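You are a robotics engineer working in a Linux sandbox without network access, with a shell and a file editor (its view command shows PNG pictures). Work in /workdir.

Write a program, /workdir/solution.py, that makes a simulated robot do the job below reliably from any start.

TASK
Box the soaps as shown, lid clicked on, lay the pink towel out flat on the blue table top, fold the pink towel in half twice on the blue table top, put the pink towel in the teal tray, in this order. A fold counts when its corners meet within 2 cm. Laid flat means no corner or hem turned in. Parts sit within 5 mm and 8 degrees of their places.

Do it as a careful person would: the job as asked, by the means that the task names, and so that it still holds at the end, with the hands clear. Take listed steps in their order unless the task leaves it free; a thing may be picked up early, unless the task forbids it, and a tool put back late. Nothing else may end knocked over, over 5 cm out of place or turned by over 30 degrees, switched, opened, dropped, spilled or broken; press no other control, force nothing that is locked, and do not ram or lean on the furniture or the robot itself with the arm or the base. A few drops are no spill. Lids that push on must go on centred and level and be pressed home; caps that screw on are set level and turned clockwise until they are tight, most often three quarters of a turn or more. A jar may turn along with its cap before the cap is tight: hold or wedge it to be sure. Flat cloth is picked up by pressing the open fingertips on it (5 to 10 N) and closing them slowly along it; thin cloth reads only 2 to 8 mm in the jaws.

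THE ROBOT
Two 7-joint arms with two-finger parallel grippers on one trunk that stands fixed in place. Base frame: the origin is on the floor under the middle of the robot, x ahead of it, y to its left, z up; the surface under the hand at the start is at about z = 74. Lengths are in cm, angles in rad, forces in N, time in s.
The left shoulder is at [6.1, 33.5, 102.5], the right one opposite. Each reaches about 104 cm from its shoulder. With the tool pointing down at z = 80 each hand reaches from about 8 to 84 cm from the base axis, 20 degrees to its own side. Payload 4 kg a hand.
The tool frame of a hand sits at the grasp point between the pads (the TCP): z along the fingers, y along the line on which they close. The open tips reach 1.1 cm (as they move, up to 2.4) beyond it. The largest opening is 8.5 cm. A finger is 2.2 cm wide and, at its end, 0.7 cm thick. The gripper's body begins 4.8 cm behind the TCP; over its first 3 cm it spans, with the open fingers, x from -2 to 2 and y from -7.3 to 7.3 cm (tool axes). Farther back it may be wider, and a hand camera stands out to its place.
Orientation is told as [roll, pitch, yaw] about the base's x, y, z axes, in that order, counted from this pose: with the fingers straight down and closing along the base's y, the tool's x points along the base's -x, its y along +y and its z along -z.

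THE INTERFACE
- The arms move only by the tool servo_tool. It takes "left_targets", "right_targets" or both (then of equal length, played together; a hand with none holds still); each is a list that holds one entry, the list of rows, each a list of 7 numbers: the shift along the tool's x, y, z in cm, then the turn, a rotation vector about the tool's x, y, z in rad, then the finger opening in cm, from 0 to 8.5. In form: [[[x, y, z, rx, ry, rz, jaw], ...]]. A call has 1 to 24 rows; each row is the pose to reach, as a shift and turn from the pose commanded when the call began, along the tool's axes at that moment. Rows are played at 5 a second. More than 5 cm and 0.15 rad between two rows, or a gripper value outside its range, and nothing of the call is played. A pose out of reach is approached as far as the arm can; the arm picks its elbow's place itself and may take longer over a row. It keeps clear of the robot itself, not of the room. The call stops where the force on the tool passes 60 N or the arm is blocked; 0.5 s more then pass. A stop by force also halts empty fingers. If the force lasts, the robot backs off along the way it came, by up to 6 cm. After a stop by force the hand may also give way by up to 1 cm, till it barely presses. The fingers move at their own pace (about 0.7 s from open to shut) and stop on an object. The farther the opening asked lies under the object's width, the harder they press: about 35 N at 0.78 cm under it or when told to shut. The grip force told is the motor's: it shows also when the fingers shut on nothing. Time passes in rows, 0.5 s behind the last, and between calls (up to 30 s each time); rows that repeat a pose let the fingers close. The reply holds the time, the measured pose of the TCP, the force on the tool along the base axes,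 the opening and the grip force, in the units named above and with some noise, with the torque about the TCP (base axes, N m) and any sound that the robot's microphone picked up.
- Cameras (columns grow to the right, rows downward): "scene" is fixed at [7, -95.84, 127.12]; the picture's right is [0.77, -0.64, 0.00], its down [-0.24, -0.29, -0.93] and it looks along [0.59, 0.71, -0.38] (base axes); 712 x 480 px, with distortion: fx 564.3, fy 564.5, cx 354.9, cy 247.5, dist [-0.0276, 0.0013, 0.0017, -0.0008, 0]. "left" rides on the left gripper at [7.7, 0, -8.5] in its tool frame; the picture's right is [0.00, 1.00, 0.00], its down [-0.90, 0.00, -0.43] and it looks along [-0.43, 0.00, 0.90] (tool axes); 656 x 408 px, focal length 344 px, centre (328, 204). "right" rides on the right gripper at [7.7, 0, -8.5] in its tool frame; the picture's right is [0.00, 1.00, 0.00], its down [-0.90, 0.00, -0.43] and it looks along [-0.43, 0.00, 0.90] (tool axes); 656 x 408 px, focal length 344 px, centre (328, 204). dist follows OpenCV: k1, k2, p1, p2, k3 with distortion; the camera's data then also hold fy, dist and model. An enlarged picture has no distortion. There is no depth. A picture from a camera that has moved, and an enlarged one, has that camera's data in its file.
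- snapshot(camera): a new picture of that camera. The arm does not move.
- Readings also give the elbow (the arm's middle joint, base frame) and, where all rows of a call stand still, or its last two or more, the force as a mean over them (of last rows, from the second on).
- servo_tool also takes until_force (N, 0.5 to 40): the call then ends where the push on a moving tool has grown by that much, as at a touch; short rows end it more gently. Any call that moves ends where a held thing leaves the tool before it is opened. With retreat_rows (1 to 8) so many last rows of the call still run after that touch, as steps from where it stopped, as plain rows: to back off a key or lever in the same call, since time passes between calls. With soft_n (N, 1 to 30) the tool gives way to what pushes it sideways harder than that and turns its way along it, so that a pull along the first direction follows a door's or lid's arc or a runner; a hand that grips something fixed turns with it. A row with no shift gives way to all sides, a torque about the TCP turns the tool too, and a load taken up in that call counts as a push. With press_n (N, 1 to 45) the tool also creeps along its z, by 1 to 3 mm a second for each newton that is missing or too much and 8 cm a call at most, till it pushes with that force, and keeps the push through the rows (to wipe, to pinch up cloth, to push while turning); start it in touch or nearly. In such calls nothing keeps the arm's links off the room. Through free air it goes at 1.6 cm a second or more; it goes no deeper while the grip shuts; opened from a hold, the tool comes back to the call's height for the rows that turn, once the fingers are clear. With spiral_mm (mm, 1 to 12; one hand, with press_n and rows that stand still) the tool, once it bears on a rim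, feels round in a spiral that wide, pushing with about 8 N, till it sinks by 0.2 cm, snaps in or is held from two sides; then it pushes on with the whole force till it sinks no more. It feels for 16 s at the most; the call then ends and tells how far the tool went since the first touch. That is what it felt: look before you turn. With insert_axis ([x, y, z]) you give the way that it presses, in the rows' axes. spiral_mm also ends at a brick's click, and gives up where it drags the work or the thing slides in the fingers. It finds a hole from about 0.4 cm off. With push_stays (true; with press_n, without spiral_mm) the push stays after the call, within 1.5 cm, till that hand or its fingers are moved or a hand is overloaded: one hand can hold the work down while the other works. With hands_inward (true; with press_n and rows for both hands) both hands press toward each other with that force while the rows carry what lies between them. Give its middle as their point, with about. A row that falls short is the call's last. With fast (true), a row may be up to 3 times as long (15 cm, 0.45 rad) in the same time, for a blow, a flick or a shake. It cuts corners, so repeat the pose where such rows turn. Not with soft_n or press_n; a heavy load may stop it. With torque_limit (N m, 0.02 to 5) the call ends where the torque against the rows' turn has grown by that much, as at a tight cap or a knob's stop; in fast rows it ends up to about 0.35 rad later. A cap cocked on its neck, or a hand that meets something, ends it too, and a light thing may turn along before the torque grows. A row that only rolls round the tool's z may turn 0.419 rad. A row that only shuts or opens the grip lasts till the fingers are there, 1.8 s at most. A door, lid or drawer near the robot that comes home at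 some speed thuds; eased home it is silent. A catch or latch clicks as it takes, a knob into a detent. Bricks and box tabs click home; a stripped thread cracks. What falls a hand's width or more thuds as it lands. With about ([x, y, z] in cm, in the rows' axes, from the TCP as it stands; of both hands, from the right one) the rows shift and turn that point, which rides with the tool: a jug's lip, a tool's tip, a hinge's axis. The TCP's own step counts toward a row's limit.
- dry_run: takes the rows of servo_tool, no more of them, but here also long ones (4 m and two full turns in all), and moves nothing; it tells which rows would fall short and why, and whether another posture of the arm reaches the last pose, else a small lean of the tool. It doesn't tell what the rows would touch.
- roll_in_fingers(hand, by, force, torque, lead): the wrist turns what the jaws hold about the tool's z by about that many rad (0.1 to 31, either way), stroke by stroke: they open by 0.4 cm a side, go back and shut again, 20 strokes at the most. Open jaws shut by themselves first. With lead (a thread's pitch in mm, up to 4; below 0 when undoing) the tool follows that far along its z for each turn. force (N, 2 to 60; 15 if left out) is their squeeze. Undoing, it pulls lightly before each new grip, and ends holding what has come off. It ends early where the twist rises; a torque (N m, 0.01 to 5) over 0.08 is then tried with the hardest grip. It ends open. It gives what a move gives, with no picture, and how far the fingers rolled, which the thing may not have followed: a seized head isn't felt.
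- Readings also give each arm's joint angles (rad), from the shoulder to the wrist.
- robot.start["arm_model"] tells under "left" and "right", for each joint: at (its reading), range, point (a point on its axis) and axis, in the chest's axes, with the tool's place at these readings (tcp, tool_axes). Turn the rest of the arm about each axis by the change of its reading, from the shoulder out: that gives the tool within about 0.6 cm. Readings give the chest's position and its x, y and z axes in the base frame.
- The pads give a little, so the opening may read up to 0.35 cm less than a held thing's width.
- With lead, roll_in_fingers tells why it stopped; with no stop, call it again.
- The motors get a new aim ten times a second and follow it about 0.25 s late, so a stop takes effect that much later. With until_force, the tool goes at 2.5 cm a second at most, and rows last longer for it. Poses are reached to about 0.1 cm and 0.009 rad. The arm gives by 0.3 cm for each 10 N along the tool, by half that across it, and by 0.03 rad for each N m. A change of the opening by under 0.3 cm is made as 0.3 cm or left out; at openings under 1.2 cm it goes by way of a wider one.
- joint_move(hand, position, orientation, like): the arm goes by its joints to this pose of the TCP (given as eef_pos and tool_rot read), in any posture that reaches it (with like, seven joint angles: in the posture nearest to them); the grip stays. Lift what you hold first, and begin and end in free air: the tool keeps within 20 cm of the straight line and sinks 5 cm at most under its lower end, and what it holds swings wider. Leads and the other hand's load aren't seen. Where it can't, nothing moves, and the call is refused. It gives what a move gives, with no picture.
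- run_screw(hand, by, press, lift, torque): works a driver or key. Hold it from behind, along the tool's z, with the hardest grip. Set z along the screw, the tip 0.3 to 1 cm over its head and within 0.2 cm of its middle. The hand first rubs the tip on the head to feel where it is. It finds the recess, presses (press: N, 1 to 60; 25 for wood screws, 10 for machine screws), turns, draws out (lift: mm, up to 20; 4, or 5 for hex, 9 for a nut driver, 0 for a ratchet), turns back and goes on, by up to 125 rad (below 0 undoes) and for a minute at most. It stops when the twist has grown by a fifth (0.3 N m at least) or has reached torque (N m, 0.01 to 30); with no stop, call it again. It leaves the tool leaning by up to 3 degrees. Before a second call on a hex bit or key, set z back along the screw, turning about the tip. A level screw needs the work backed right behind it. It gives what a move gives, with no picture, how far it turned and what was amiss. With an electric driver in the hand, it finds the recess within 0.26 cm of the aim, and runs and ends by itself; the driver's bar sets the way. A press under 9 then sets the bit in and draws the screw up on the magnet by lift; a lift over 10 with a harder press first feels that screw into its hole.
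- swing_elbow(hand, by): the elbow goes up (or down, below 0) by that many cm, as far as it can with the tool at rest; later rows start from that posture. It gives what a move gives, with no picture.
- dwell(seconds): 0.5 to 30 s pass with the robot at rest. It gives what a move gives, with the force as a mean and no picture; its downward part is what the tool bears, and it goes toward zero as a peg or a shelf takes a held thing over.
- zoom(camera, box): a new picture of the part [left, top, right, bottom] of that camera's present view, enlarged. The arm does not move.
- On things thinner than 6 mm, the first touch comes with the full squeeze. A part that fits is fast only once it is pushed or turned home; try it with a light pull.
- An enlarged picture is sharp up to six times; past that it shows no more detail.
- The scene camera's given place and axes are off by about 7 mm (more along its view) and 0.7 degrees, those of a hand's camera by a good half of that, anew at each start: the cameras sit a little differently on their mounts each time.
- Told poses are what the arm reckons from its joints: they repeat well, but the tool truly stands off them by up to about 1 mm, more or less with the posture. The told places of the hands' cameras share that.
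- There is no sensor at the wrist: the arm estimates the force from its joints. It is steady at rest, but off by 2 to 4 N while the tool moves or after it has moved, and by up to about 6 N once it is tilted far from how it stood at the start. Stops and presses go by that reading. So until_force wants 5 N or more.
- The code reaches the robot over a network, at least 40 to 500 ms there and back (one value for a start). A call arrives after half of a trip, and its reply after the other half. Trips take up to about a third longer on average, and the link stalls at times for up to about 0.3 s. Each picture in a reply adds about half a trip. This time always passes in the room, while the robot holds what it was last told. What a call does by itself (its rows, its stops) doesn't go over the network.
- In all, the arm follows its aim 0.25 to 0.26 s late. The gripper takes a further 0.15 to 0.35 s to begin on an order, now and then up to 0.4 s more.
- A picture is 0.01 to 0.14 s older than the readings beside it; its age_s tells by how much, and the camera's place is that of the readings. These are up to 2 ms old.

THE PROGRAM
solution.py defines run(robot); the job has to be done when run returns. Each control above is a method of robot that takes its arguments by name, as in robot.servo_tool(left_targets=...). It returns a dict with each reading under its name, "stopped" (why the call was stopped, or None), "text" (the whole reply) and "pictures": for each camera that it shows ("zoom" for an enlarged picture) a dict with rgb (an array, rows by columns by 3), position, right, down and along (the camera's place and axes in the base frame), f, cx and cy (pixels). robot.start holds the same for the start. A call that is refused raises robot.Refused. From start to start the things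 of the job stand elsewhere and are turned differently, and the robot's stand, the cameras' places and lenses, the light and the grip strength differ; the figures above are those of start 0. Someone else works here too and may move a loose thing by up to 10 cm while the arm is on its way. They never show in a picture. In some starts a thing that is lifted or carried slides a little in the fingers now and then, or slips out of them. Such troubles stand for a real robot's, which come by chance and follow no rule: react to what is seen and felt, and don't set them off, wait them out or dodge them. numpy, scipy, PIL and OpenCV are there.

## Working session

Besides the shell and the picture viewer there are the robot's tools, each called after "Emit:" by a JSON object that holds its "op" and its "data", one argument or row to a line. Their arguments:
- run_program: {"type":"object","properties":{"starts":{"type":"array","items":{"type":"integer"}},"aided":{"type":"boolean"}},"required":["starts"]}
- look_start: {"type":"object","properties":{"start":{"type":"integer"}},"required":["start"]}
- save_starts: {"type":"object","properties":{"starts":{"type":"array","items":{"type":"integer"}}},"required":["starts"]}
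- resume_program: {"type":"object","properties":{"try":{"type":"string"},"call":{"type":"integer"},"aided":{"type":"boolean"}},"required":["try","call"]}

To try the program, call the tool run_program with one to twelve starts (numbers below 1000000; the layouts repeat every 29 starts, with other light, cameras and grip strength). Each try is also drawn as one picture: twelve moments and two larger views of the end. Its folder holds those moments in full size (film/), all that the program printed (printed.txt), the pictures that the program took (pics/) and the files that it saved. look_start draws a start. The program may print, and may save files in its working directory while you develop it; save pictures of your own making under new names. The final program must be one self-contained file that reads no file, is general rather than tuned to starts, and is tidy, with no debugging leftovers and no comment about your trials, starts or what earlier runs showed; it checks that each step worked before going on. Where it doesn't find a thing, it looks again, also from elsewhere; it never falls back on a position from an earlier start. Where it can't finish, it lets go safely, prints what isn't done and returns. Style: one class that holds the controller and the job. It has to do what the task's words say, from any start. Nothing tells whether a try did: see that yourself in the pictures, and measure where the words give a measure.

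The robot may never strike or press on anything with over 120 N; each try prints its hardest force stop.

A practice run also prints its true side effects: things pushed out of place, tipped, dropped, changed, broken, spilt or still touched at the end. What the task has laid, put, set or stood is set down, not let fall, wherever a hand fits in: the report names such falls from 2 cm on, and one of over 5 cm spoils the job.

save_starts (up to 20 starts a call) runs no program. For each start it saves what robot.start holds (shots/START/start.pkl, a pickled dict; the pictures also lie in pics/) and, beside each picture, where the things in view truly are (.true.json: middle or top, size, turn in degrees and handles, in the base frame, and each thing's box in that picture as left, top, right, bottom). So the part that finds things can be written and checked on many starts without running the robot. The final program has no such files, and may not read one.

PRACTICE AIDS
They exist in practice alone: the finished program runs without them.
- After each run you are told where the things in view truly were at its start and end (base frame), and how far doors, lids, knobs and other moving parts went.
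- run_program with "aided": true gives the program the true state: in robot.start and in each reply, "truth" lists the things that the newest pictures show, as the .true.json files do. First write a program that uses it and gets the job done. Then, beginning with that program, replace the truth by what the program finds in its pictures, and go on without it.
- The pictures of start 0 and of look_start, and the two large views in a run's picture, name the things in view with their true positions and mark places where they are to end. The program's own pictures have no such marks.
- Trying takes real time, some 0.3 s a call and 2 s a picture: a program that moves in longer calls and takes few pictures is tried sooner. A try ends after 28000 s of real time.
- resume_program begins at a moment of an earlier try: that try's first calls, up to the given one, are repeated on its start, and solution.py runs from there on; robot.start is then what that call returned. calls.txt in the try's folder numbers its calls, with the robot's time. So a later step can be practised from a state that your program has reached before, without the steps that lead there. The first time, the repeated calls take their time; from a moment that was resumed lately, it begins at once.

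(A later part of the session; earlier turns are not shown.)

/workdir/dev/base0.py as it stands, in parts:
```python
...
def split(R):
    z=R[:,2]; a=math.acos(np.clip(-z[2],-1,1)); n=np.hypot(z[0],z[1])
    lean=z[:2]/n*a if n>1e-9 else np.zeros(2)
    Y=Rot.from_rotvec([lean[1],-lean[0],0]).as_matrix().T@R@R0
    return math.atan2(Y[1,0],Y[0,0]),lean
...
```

View /workdir/tmp/m16.png

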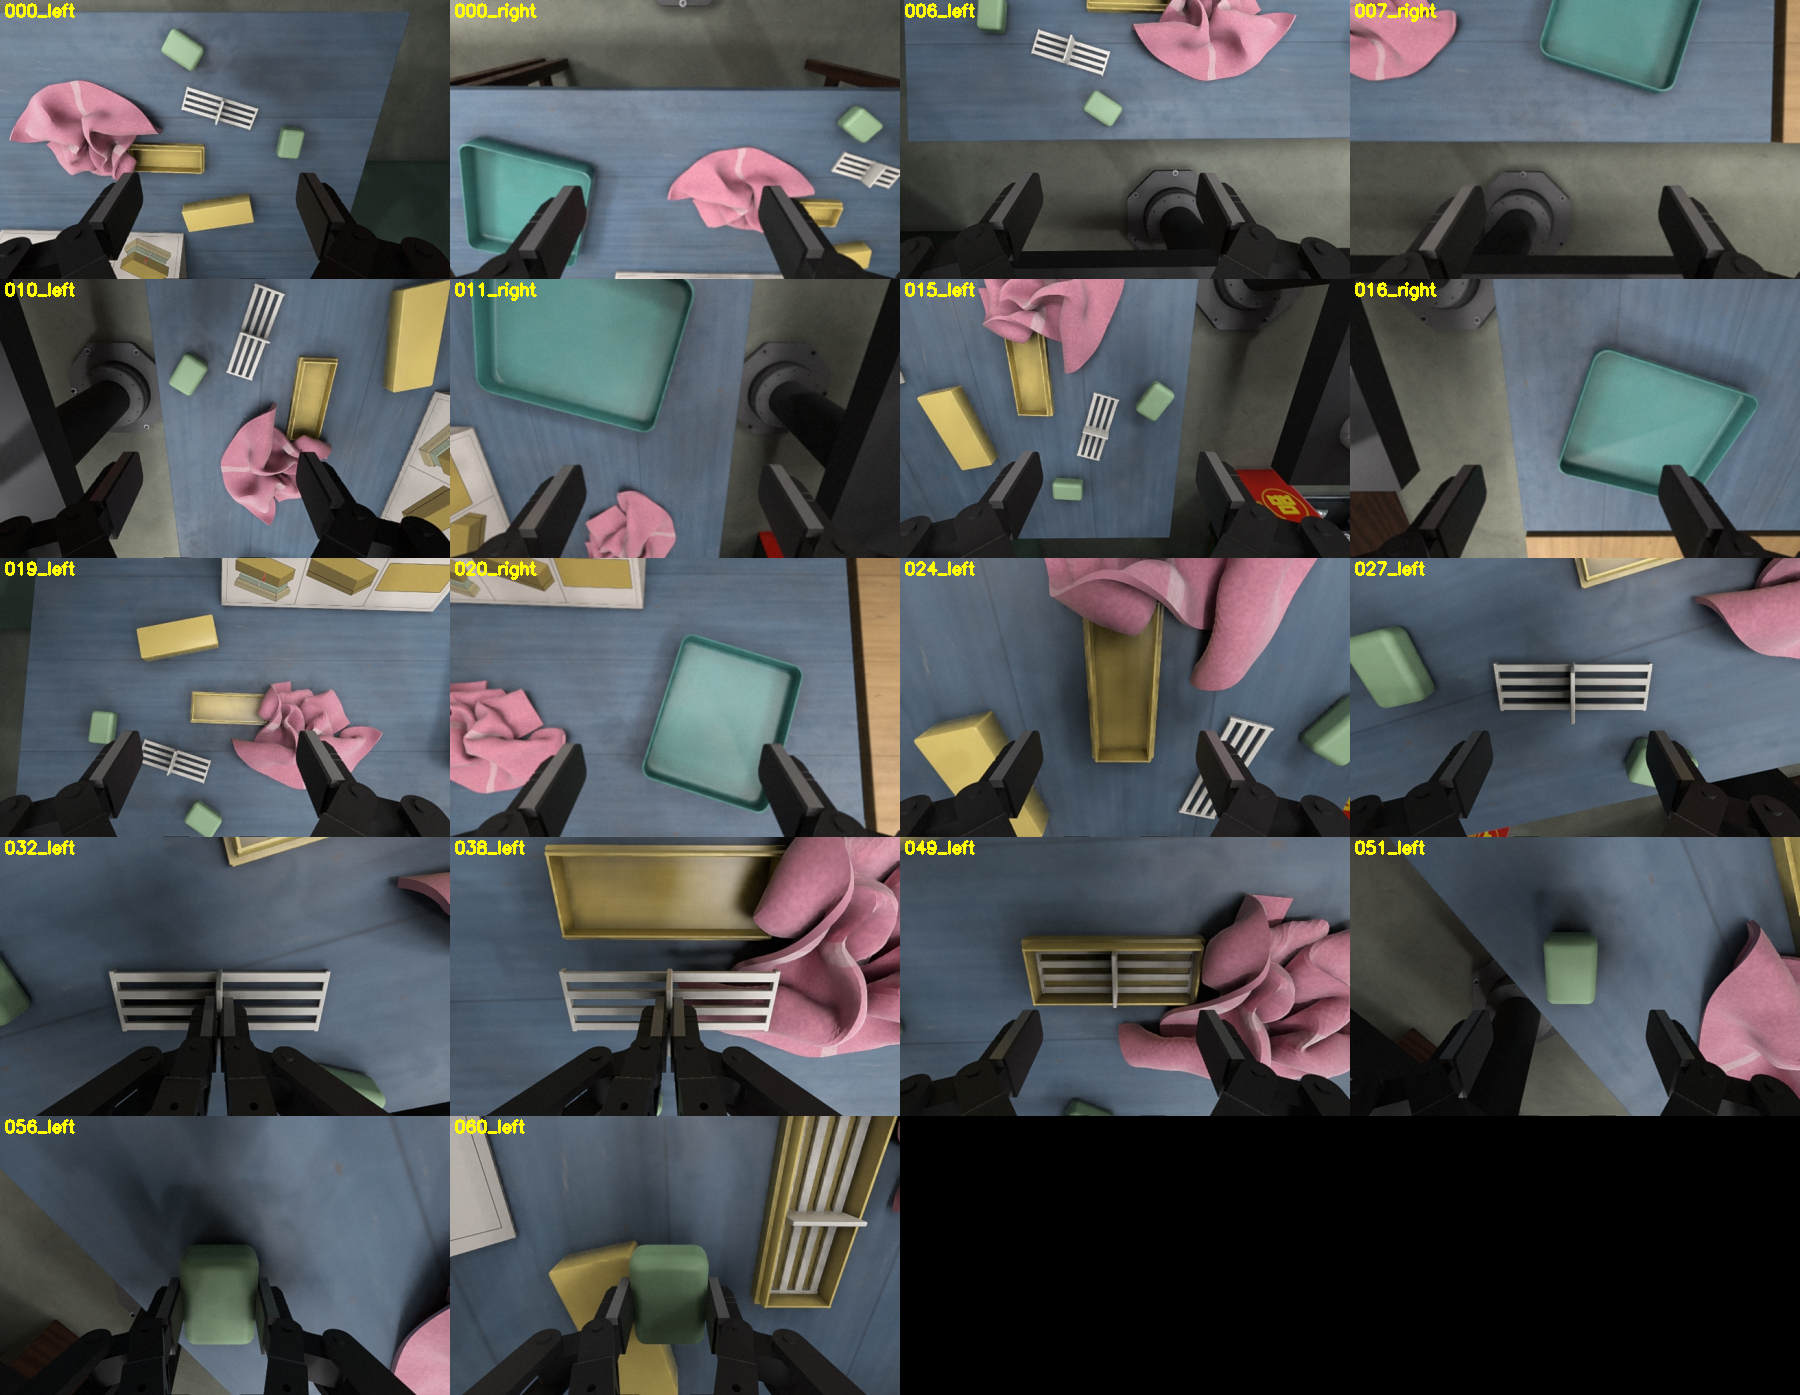

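View /workdir/tmp/m24.png

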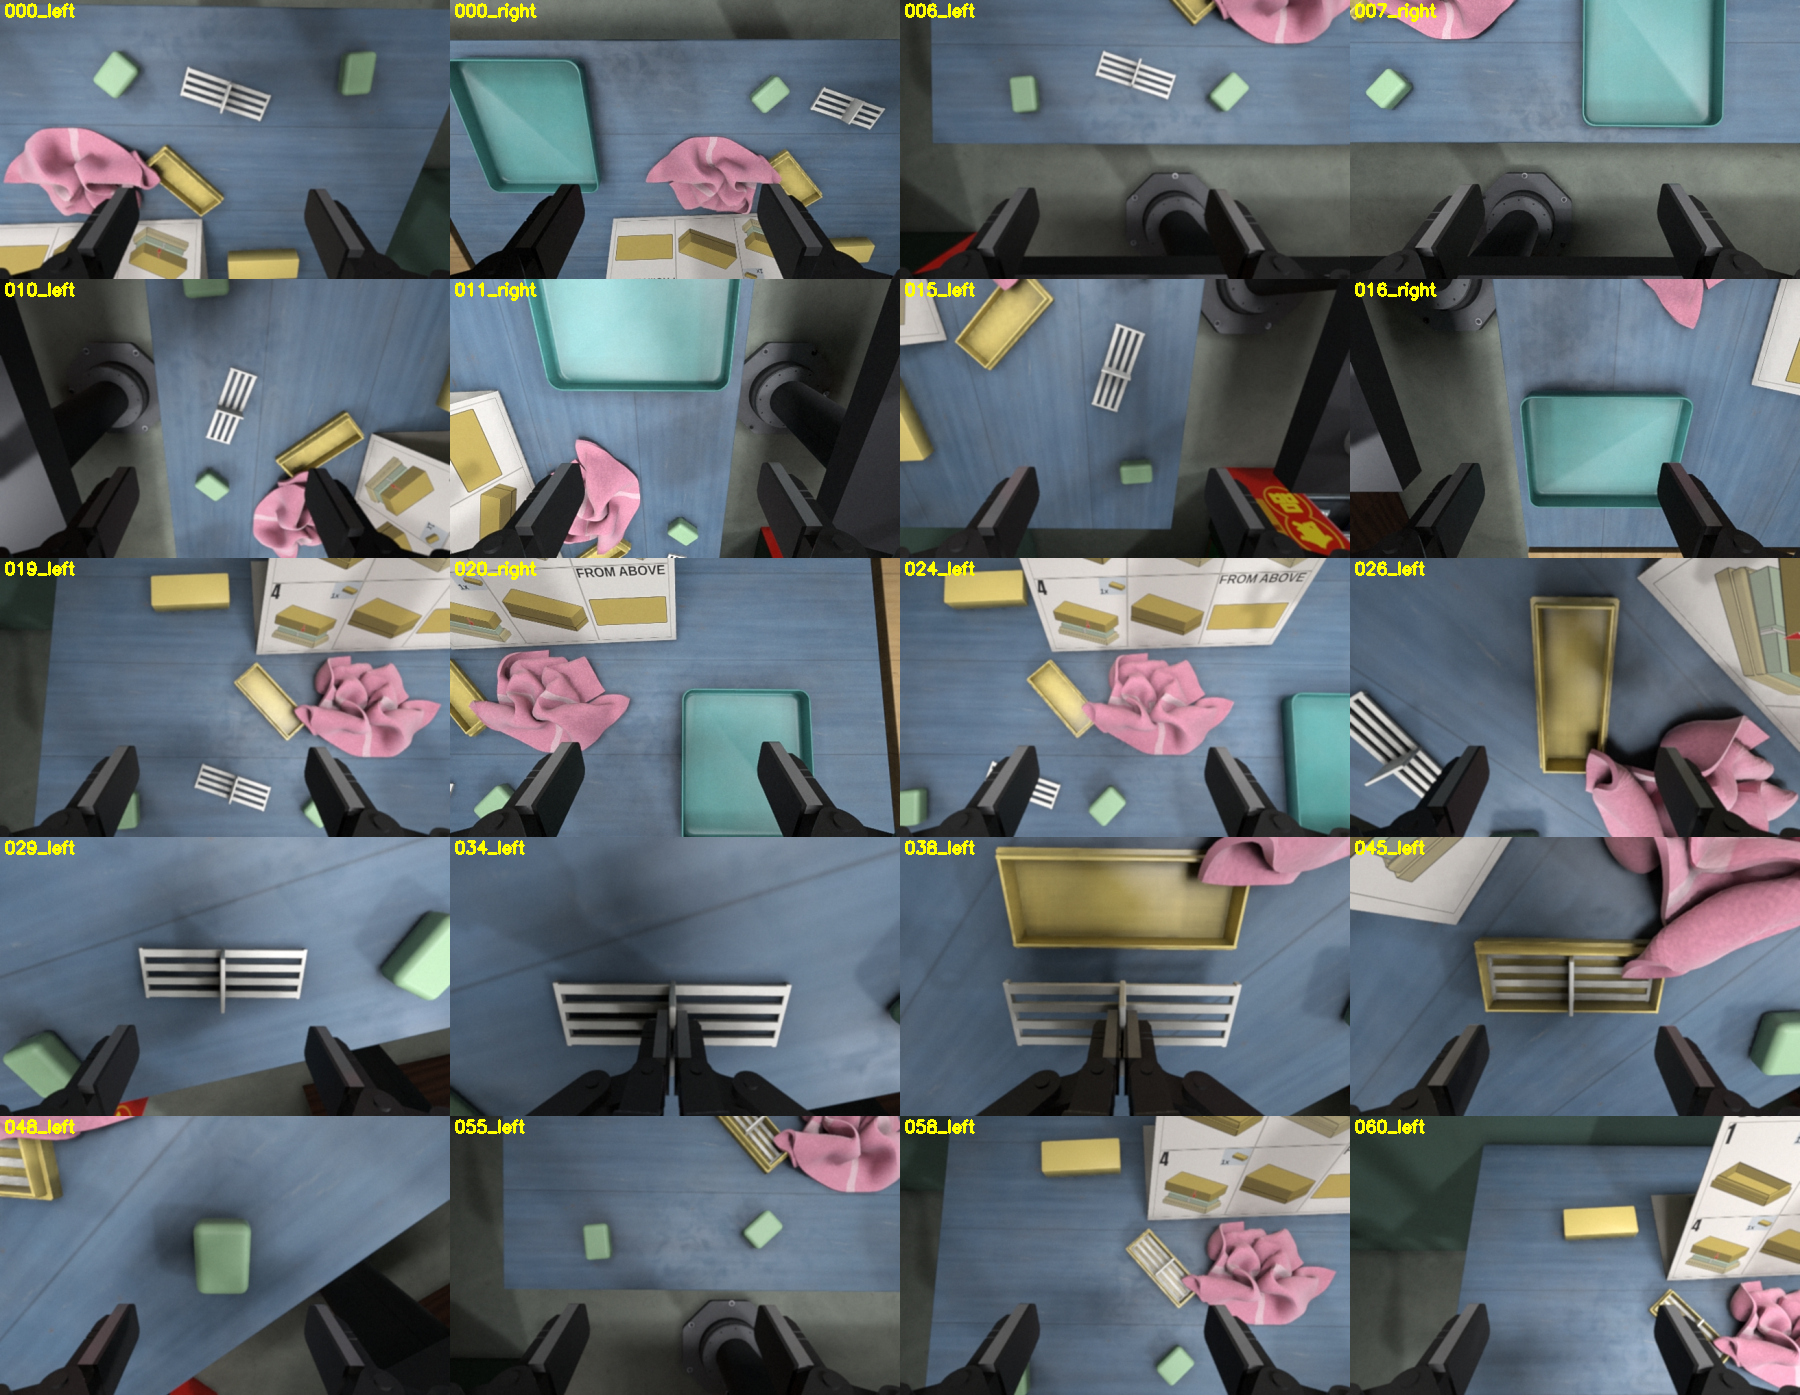

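View /workdir/tmp/m.png

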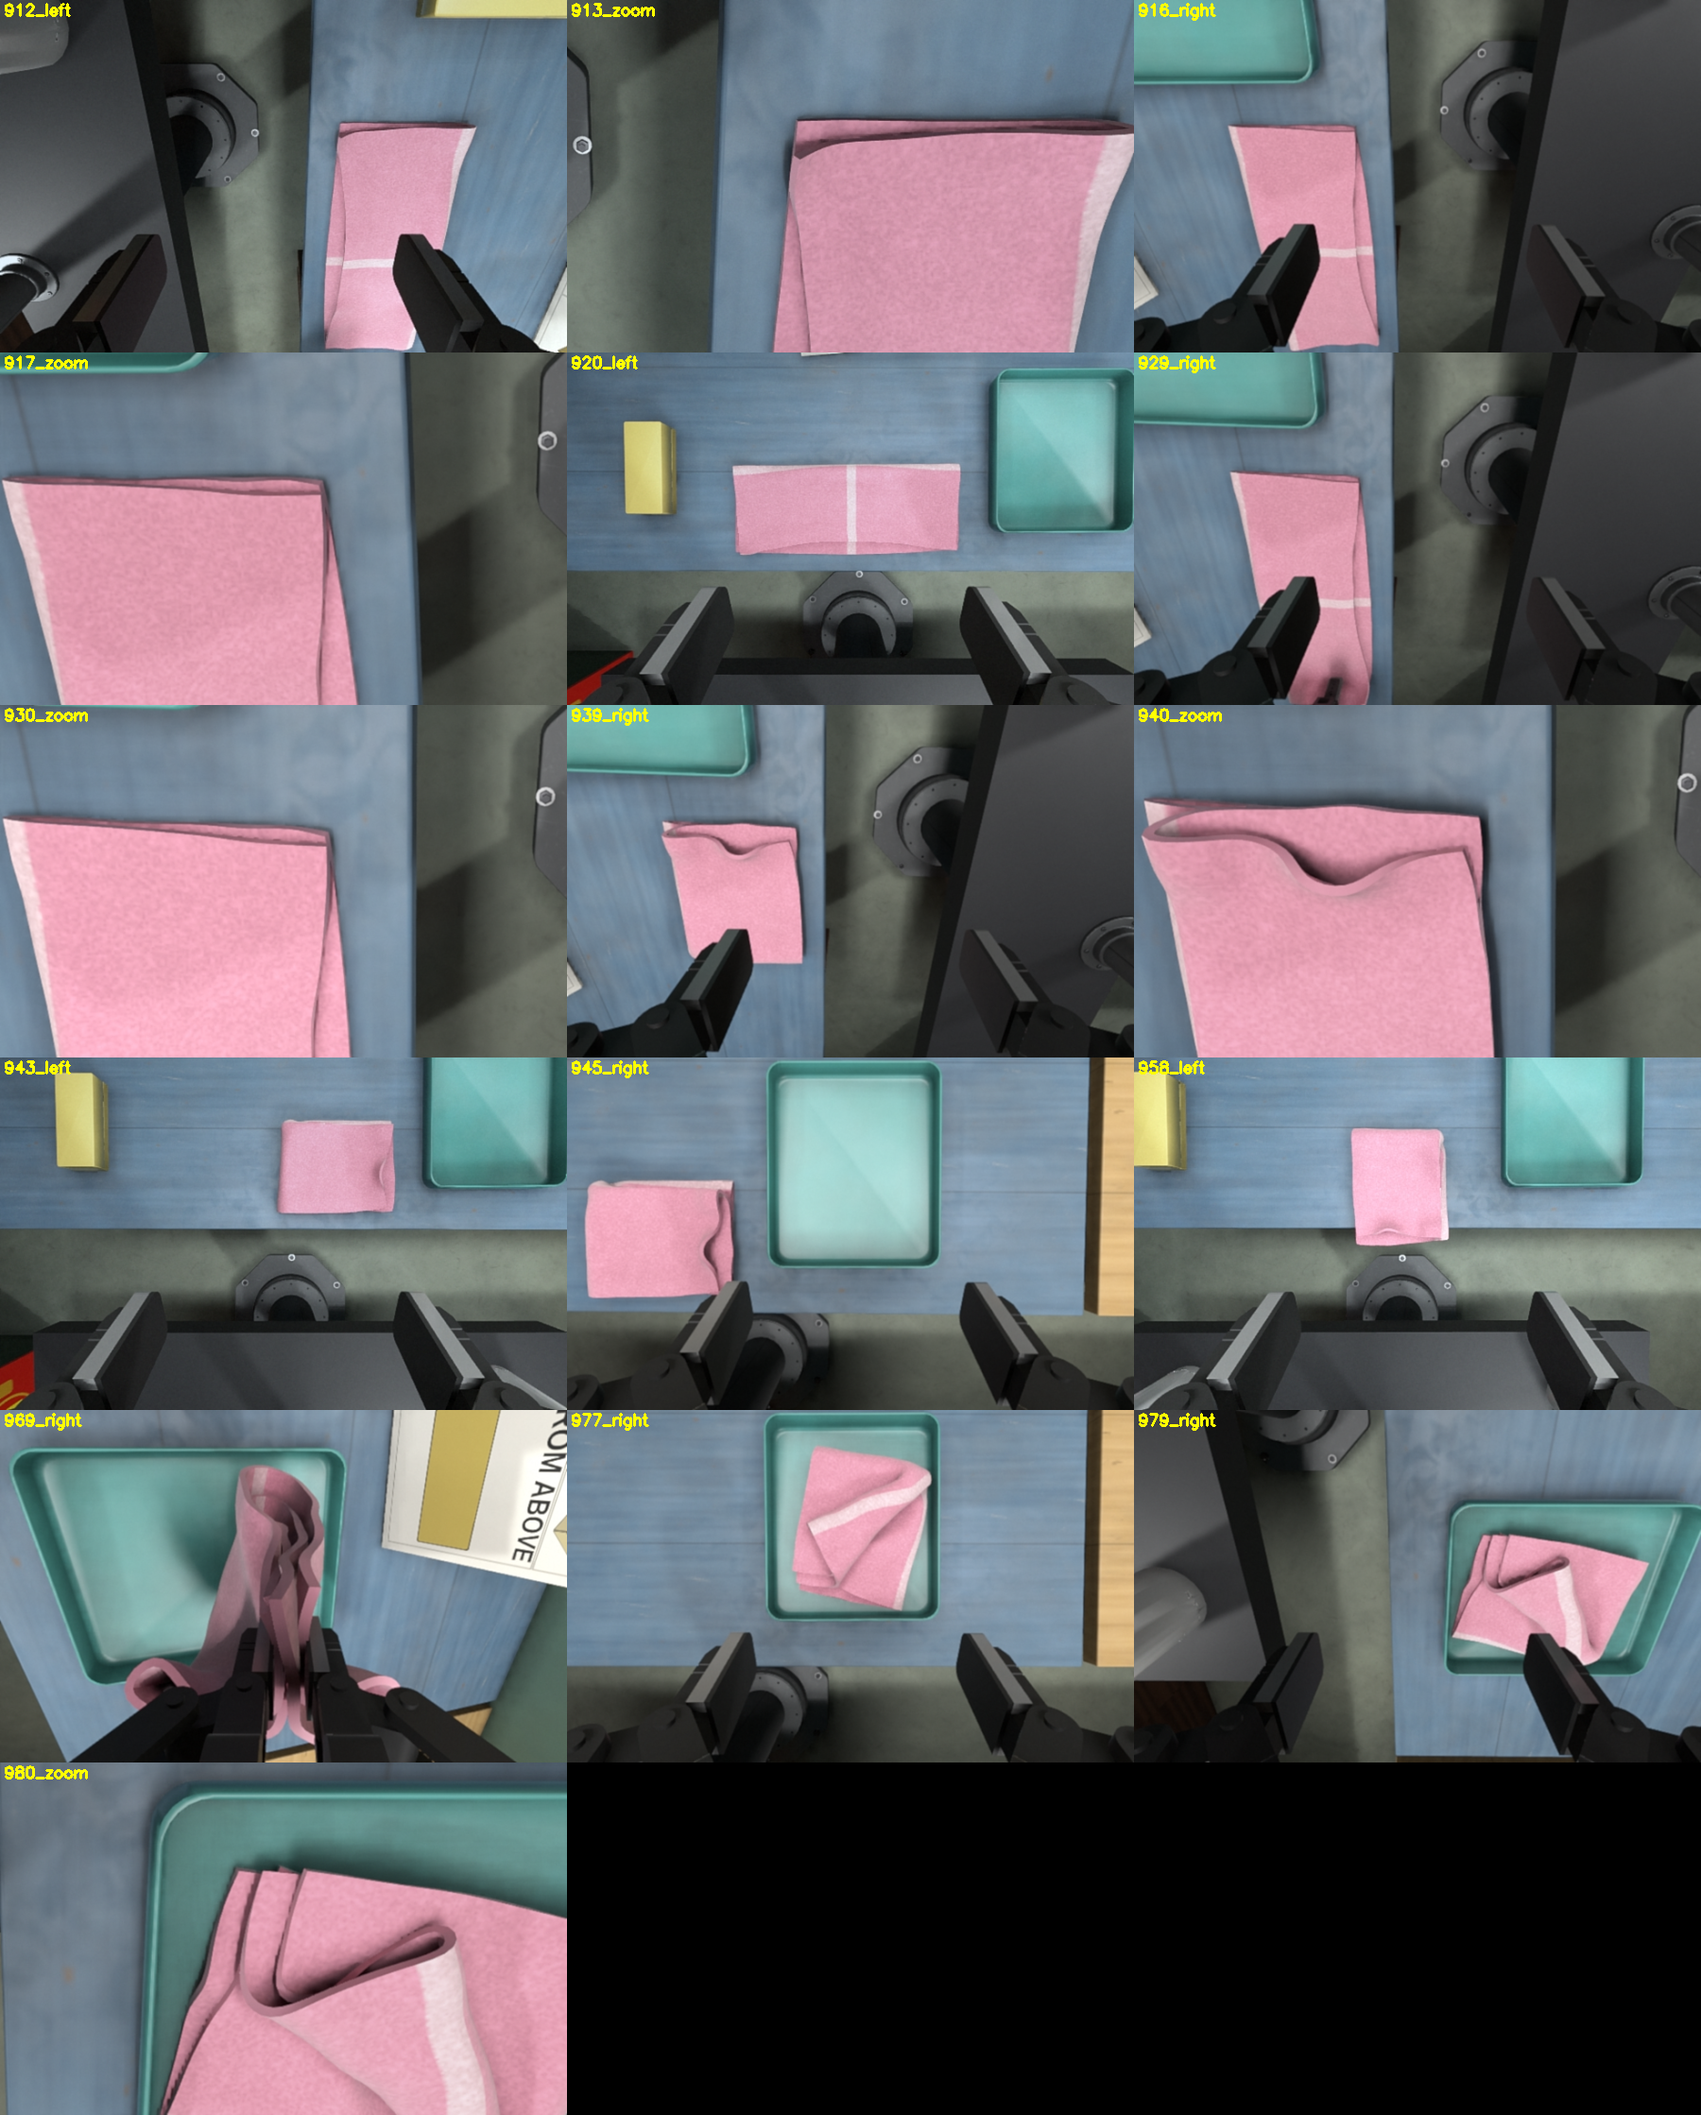

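```bash
cd /workdir; cat dev/off.py dev/util.py dev/proxy.py; cat runs/064_start18/pics/980_zoom.json; cat runs/064_start18/pics/977_right.json; grep -n "" runs/064_start18/calls.txt | tail -16 | cut -c1-250
```

```text
import sys,glob,time,pickle,types,os,json; sys.path.insert(0,'/workdir/dev')
import os as _o; _o.path.exists("/workdir/tmp/m.png") and _o.remove("/workdir/tmp/m.png")
from util import load
_F=[f for f in sorted(glob.glob('/workdir/src/*.py'))]
exec(''.join(open(f).read() for f in _F))
def job():
    return SoapAndTowelJob(types.SimpleNamespace(start={'chest position':[0,0,102.48]}))
def runpics(D):
    S=pickle.load(open(D+'/shots.pkl','rb')); F=sorted(glob.glob(D+'/pics/*.png'),key=lambda f:(int(f.split('/')[-1].split('_')[0]),f)); out=[]
    k=0
    for s in S:
        for c in sorted(s['cams']):
            f=F[k]; k+=1
            assert c in f,(c,f)
            out.append(Record(f=f,cam=c,truth=s['truth'],reading=s['reading'],n=s['n']))
    return out
COL={'pink':(180,100,255),'blue':(160,80,30),'teal':(200,200,0),'green':(0,200,0),'yellow':(0,220,255),'white':(255,255,255)}
def labels(v):
    im=np.zeros(v.rgb.shape,np.uint8)
    for c,m in v.masks.items(): im[m]=COL[c]
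    im[v.hidden]=im[v.hidden]//2+np.array([0,0,80],np.uint8); return im
def bgr(v): return np.clip(v.rgb[...,::-1]*100,0,255).astype(np.uint8).copy()
def mont(ims,cols,scale=1,out='/workdir/tmp/m.png'):
    h=max(i.shape[0] for i in ims); w=max(i.shape[1] for i in ims)
    ims=[cv2.copyMakeBorder(i,0,h-i.shape[0],0,w-i.shape[1],0) for i in ims]
    while len(ims)%cols: ims.append(ims[0]*0)
    m=np.vstack([np.hstack(ims[i:i+cols]) for i in range(0,len(ims),cols)])
    cv2.imwrite(out,cv2.resize(m,None,fx=scale,fy=scale,interpolation=cv2.INTER_AREA))
def dev(j,p):
    if p.cam=='zoom': p.cam=min(HANDS,key=lambda h:np.linalg.norm(load(p.f)['position']-np.array(p.reading[h+'_eef_pos'])))
    j.reading.update(p.reading); pic=load(p.f)
    if p.cam+'_eef_pos' not in p.reading:
        A=np.array([pic[k] for k in('right','down','along')]).T@np.array([[0,1,0],[-.904,0,-.427],[-.427,0,.904]])
        j.reading.update({p.cam+'_eef_pos':pic['position']-A@[7.7,0,-8.5],p.cam+'_tool_rot':Rotation.from_matrix(A@POINTING_DOWN).as_euler('xyz'),p.cam+'_gripper_width':8.5})
    return j.develop(p.cam,pic)
NAME={'soap dish':'dish','soap dish lid':'lid','drain grid':'grid','green soap':'soap','teal tray':'tray'}
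def truths(P):
    T={}
    for p in P:
        for t in p.truth or []:
            if t['name'] in NAME: T[(NAME[t['name']],tuple(t['centre']))]=t
    return [Record(kind=k,frame=lying(c,math.radians(t['yaw'])),true=np.array([c[0],c[1],math.radians(t['yaw'])])) for (k,c),t in T.items()]
def err(t): return np.round([*(t.frame[:2,3]-t.true[:2]),math.degrees(nearest(yaw_of(t.frame)-t.true[2],0,PI))],2).tolist()
def draw(j,v,things,im=None,s=1):
    im=bgr(v) if im is None else im
    im=cv2.resize(im,None,fx=s,fy=s,interpolation=cv2.INTER_CUBIC)
    for t in things:
        for pc in KINDS[t.kind].pieces:
            h=cv2.convexHull(((j.project(v,carry(t.frame,pc))+.5)*s-.5).astype(np.float32))
            cv2.polylines(im,[np.clip(h*16,-1e5,1e5).astype(np.int32)],True,(0,0,255),1,cv2.LINE_AA,4)
    c,_=cv2.findContours(cv2.resize(v.hidden,None,fx=s,fy=s),0,1); cv2.drawContours(im,c,-1,(0,255,0),1)
    return im
def restore(D,name='boxed'):
    P=runpics(D); j=job(); vars(j).update(pickle.load(open(D+'/'+name+'.pkl','rb'))); return j,P
def topview(j,v,c,z,R=22,s=10):
    x,y=np.meshgrid(np.arange(R,-R,-1/s),np.arange(R,-R,-1/s),indexing='ij')
    im=np.clip(j.sample(v.rgb,j.project(v,np.stack([x+c[0],y+c[1],x*0+z],-1)))[...,::-1]*110,0,255).astype(np.uint8).copy()
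    return im,lambda q:(int(round((R-(q[1]-c[1]))*s)),int(round((R-(q[0]-c[0]))*s)))
def show_towel(j,v,tw,C=None,z=75,R=22,s=10):
    im,px=topview(j,v,tw.area.mean(0),z,R,s)
    for q in tw.outline[::3]: cv2.circle(im,px(q),1,(255,255,0),-1)
    for k in tw.stripes: cv2.circle(im,px(tw.outline[k]),5,(255,0,0),2)
    for k in j.likeliest_hem(tw,[]): cv2.arrowedLine(im,px(tw.outline[k]),px(tw.outline[k]+3*tw.inward[k]),(0,0,255),2); cv2.putText(im,'%.1f'%tw.bend[k],px(tw.outline[k]+5*tw.inward[k]),0,0.4,(0,0,0))
    for i,q in enumerate(C if C is not None else []): cv2.circle(im,px(q),3,(0,255,0),-1); cv2.putText(im,'%d'%i,px(q),0,0.45,(0,255,255))
    return im
import json,cv2,numpy as np
def load(p):
    d=json.load(open(p.replace('.png','.json'))); d={k:(np.array(v) if isinstance(v,list) else v) for k,v in d.items()}
    d['rgb']=cv2.imread(p)[...,::-1].copy(); return d
def project(pic,P):
    d=np.array(P,float)-pic['position']; z=d@pic['along']
    return np.stack([pic['cx']+pic['f']*(d@pic['right'])/z,pic['cy']+pic['f']*(d@pic['down'])/z],-1)
def ortho(pic,x0,x1,y0,y1,z=74.6,s=10,marks=()):
    X,Y=np.meshgrid(np.arange(x1,x0,-1/s),np.arange(y1,y0,-1/s),indexing='ij')
    uv=project(pic,np.stack([X,Y,0*X+z],-1)).astype(np.float32)
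    im=cv2.remap(pic['rgb'],uv[...,0],uv[...,1],cv2.INTER_LINEAR)[...,::-1].copy()
    for x in range(int(x0)//5*5+5,int(x1),5): cv2.line(im,(0,int((x1-x)*s)),(8,int((x1-x)*s)),(0,255,255)); cv2.putText(im,str(x),(9,int((x1-x)*s)+4),0,.35,(0,255,255))
    for y in range(int(y0)//5*5+5,int(y1),5): cv2.line(im,(int((y1-y)*s),0),(int((y1-y)*s),8),(0,255,255)); cv2.putText(im,str(y),(int((y1-y)*s)-8,18),0,.35,(0,255,255))
    for m in marks: cv2.circle(im,(int((y1-m[1])*s),int((x1-m[0])*s)),3,(0,255,0),-1)
    return im


# ---- dev proxy
import os as _os, pickle as _pk, time as _time
_LOG = open('log.txt', 'w')
def log(*a):
    _LOG.write(' '.join(str(np.round(x, 2).tolist()) if isinstance(x, np.ndarray) else '%.2f' % x if isinstance(x, float) else str(x) for x in a) + '\n'); _LOG.flush()
class Proxy:
    def __init__(s, robot):
        s.r = robot; s.start = robot.start; s.Refused = robot.Refused; s.T = {}; s.shots = []; s.n = 0; s.R = {}; s.t = 0; s.see(robot.start)
    def see(s, r):
        seen = {}; s.R.update({k: v for k, v in r.items() if k not in ('pictures', 'truth', 'text', 'arm_model')})
        for t in r.get('truth', []): seen.setdefault(t['name'], []).append(t)
        s.T.update(seen); s.t = r.get('t', s.t)
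        if r.get('pictures'):
            s.shots.append(dict(n=s.n, truth=r.get('truth'), cams=list(r['pictures']), reading=dict(s.R)))
            _pk.dump(s.shots, open('shots.pkl', 'wb'))
        x = {k[:44]: str(v)[:150] for k, v in r.items() if not any(w in k for w in ('eef_pos', 'tool_rot', '_force', '_torque', 'width', 'joint angles', 'elbow', 'chest', 'truth', 'pictures', 'text', 'mean force', 'arm_model', 'so far', 'allow a turn', 'taken', 'times; it has')) and k != 't' and v is not None and 'as much as was asked' not in str(v)}
        if x: log('   ! #%d' % s.n, x['stopped'][11:70] if 'stopped' in x else x)
        return r
    def __getattr__(s, name):
        def f(**kw):
            s.n += 1
            return s.see(getattr(s.r, name)(**kw))
        return f
def _fmt(a):
    if isinstance(a, Record) and hasattr(a, 'frame'):
        f = a.frame; return '%s(%.2f,%.2f,%.2f y%.1f t%.0f m%.2f v%.2f)' % (a.kind, *f[:3, 3], math.degrees(yaw_of(f)), math.degrees(math.acos(min(1, f[2, 2]))), getattr(a, 'match', 0), getattr(a, 'visible', 0))
    if isinstance(a, Record) and hasattr(a, 'outline'): return 'towel'
    if isinstance(a, Record): return 'view' if hasattr(a, 'masks') else '{' + ' '.join('%s=%s' % (k, _fmt(v)) for k, v in vars(a).items()) + '}'
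    if isinstance(a, np.ndarray): return '' if a.shape == (4, 4) else str(np.round(a, 1).tolist()) if a.size < 13 else 'arr'
    if isinstance(a, (list, tuple)): return '[' + ','.join(_fmt(x) for x in a[:6]) + ']'
    if isinstance(a, dict): return '{' + ' '.join('%s:%s' % (k, _fmt(v)) for k, v in a.items()) + '}'
    return '%.2f' % a if isinstance(a, float) else '' if callable(a) else str(a)
def trace(j, P, names, after=None):
    depth = [0]
    def wrap(n):
        f = getattr(j, n)
        def g(*a, **k):
            depth[0] += 1
            try: r = f(*a, **k)
            finally: depth[0] -= 1
            log('%s#%d %.0fs %s %s -> %s' % (' ' * depth[0], P.n, P.t, n, '' if n in ('lead','lay_out','pinch') else ' '.join(map(_fmt, a)), _fmt(r)), after(n) or '' if after else '')
            return r
        setattr(j, n, g)
    for n in names:
        if hasattr(j, n): wrap(n)
def true_parts(P):
    return ' '.join('%s(%s,%s,%s y%.0f t%s)' % (n.split()[-1], *t['centre'][:2], t['foot_top_z'][0], t['yaw'], t['tilt']) for n in ('soap dish', 'drain grid', 'green soap', 'soap dish lid') for t in P.T.get(n, []))
def true_towel(P):
    t = P.T.get('pink towel')
    if not t: return ''
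    t = t[0]; return 'TRUE %s top %s open %s' % (str(t['own_corners']).replace(' ', ''), t['top_z'], t['lies_open'])
{"position": [37.73, -14.73, 107.46], "right": [1.0, 0.0064, 0.0006], "down": [0.0056, -0.9038, 0.4279], "along": [0.0032, -0.4279, -0.9038], "f": 867.9, "cx": 83.3, "cy": 274.6, "age_s": 0.036}{"position": [46.41, -30.82, 114.77], "right": [-0.0021, -1.0, 0.004], "down": [-0.9997, 0.0022, 0.0246], "along": [-0.0246, -0.0039, -0.9997], "f": 344.0, "cx": 328.0, "cy": 204.0, "age_s": 0.021}901:901 1906.5 s servo_tool
902:902 1910.4 s servo_tool
903:903 1910.5 s snapshot
904:904 1912.9 s servo_tool
905:905 1915.7 s servo_tool
906:906 1918.8 s servo_tool
907:907 1920.0 s servo_tool
908:908 1924.6 s servo_tool
909:909 1926.8 s servo_tool
910:910 1930.2 s servo_tool
911:911 1930.3 s snapshot
912:912 1934.8 s servo_tool
913:913 1934.9 s snapshot
914:914 1935.1 s zoom
915:915 1936.0 s servo_tool
916:916 1939.3 s servo_tool
```

```bash
cd /workdir; python3 - <<'E'
import glob,cv2,numpy as np
ims=[]
for r in ['064']:
  for D in sorted(glob.glob('runs/%s_start*'%r)):
    F=sorted(glob.glob(D+'/pics/*zoom.png'),key=lambda f:int(f.split('/')[-1].split('_')[0]))
    if not F: continue
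    f=F[-1]; n=int(f.split('/')[-1].split('_')[0])
    G=[g for g in sorted(glob.glob(D+'/pics/*right.png'),key=lambda f:int(f.split('/')[-1].split('_')[0])) if int(g.split('/')[-1].split('_')[0])<n][-2]
    for x in (G,f):
        im=cv2.resize(cv2.imread(x),(450,280),interpolation=cv2.INTER_AREA); cv2.putText(im,D[5:]+' '+x.split('/')[-1],(4,16),0,0.55,(0,255,255),2); ims.append(im)
while len(ims)%4: ims.append(ims[0]*0)
cv2.imwrite('tmp/m.png',np.vstack([np.hstack(ims[i:i+4]) for i in range(0,len(ims),4)]))
E
```

```text
(no output)
```

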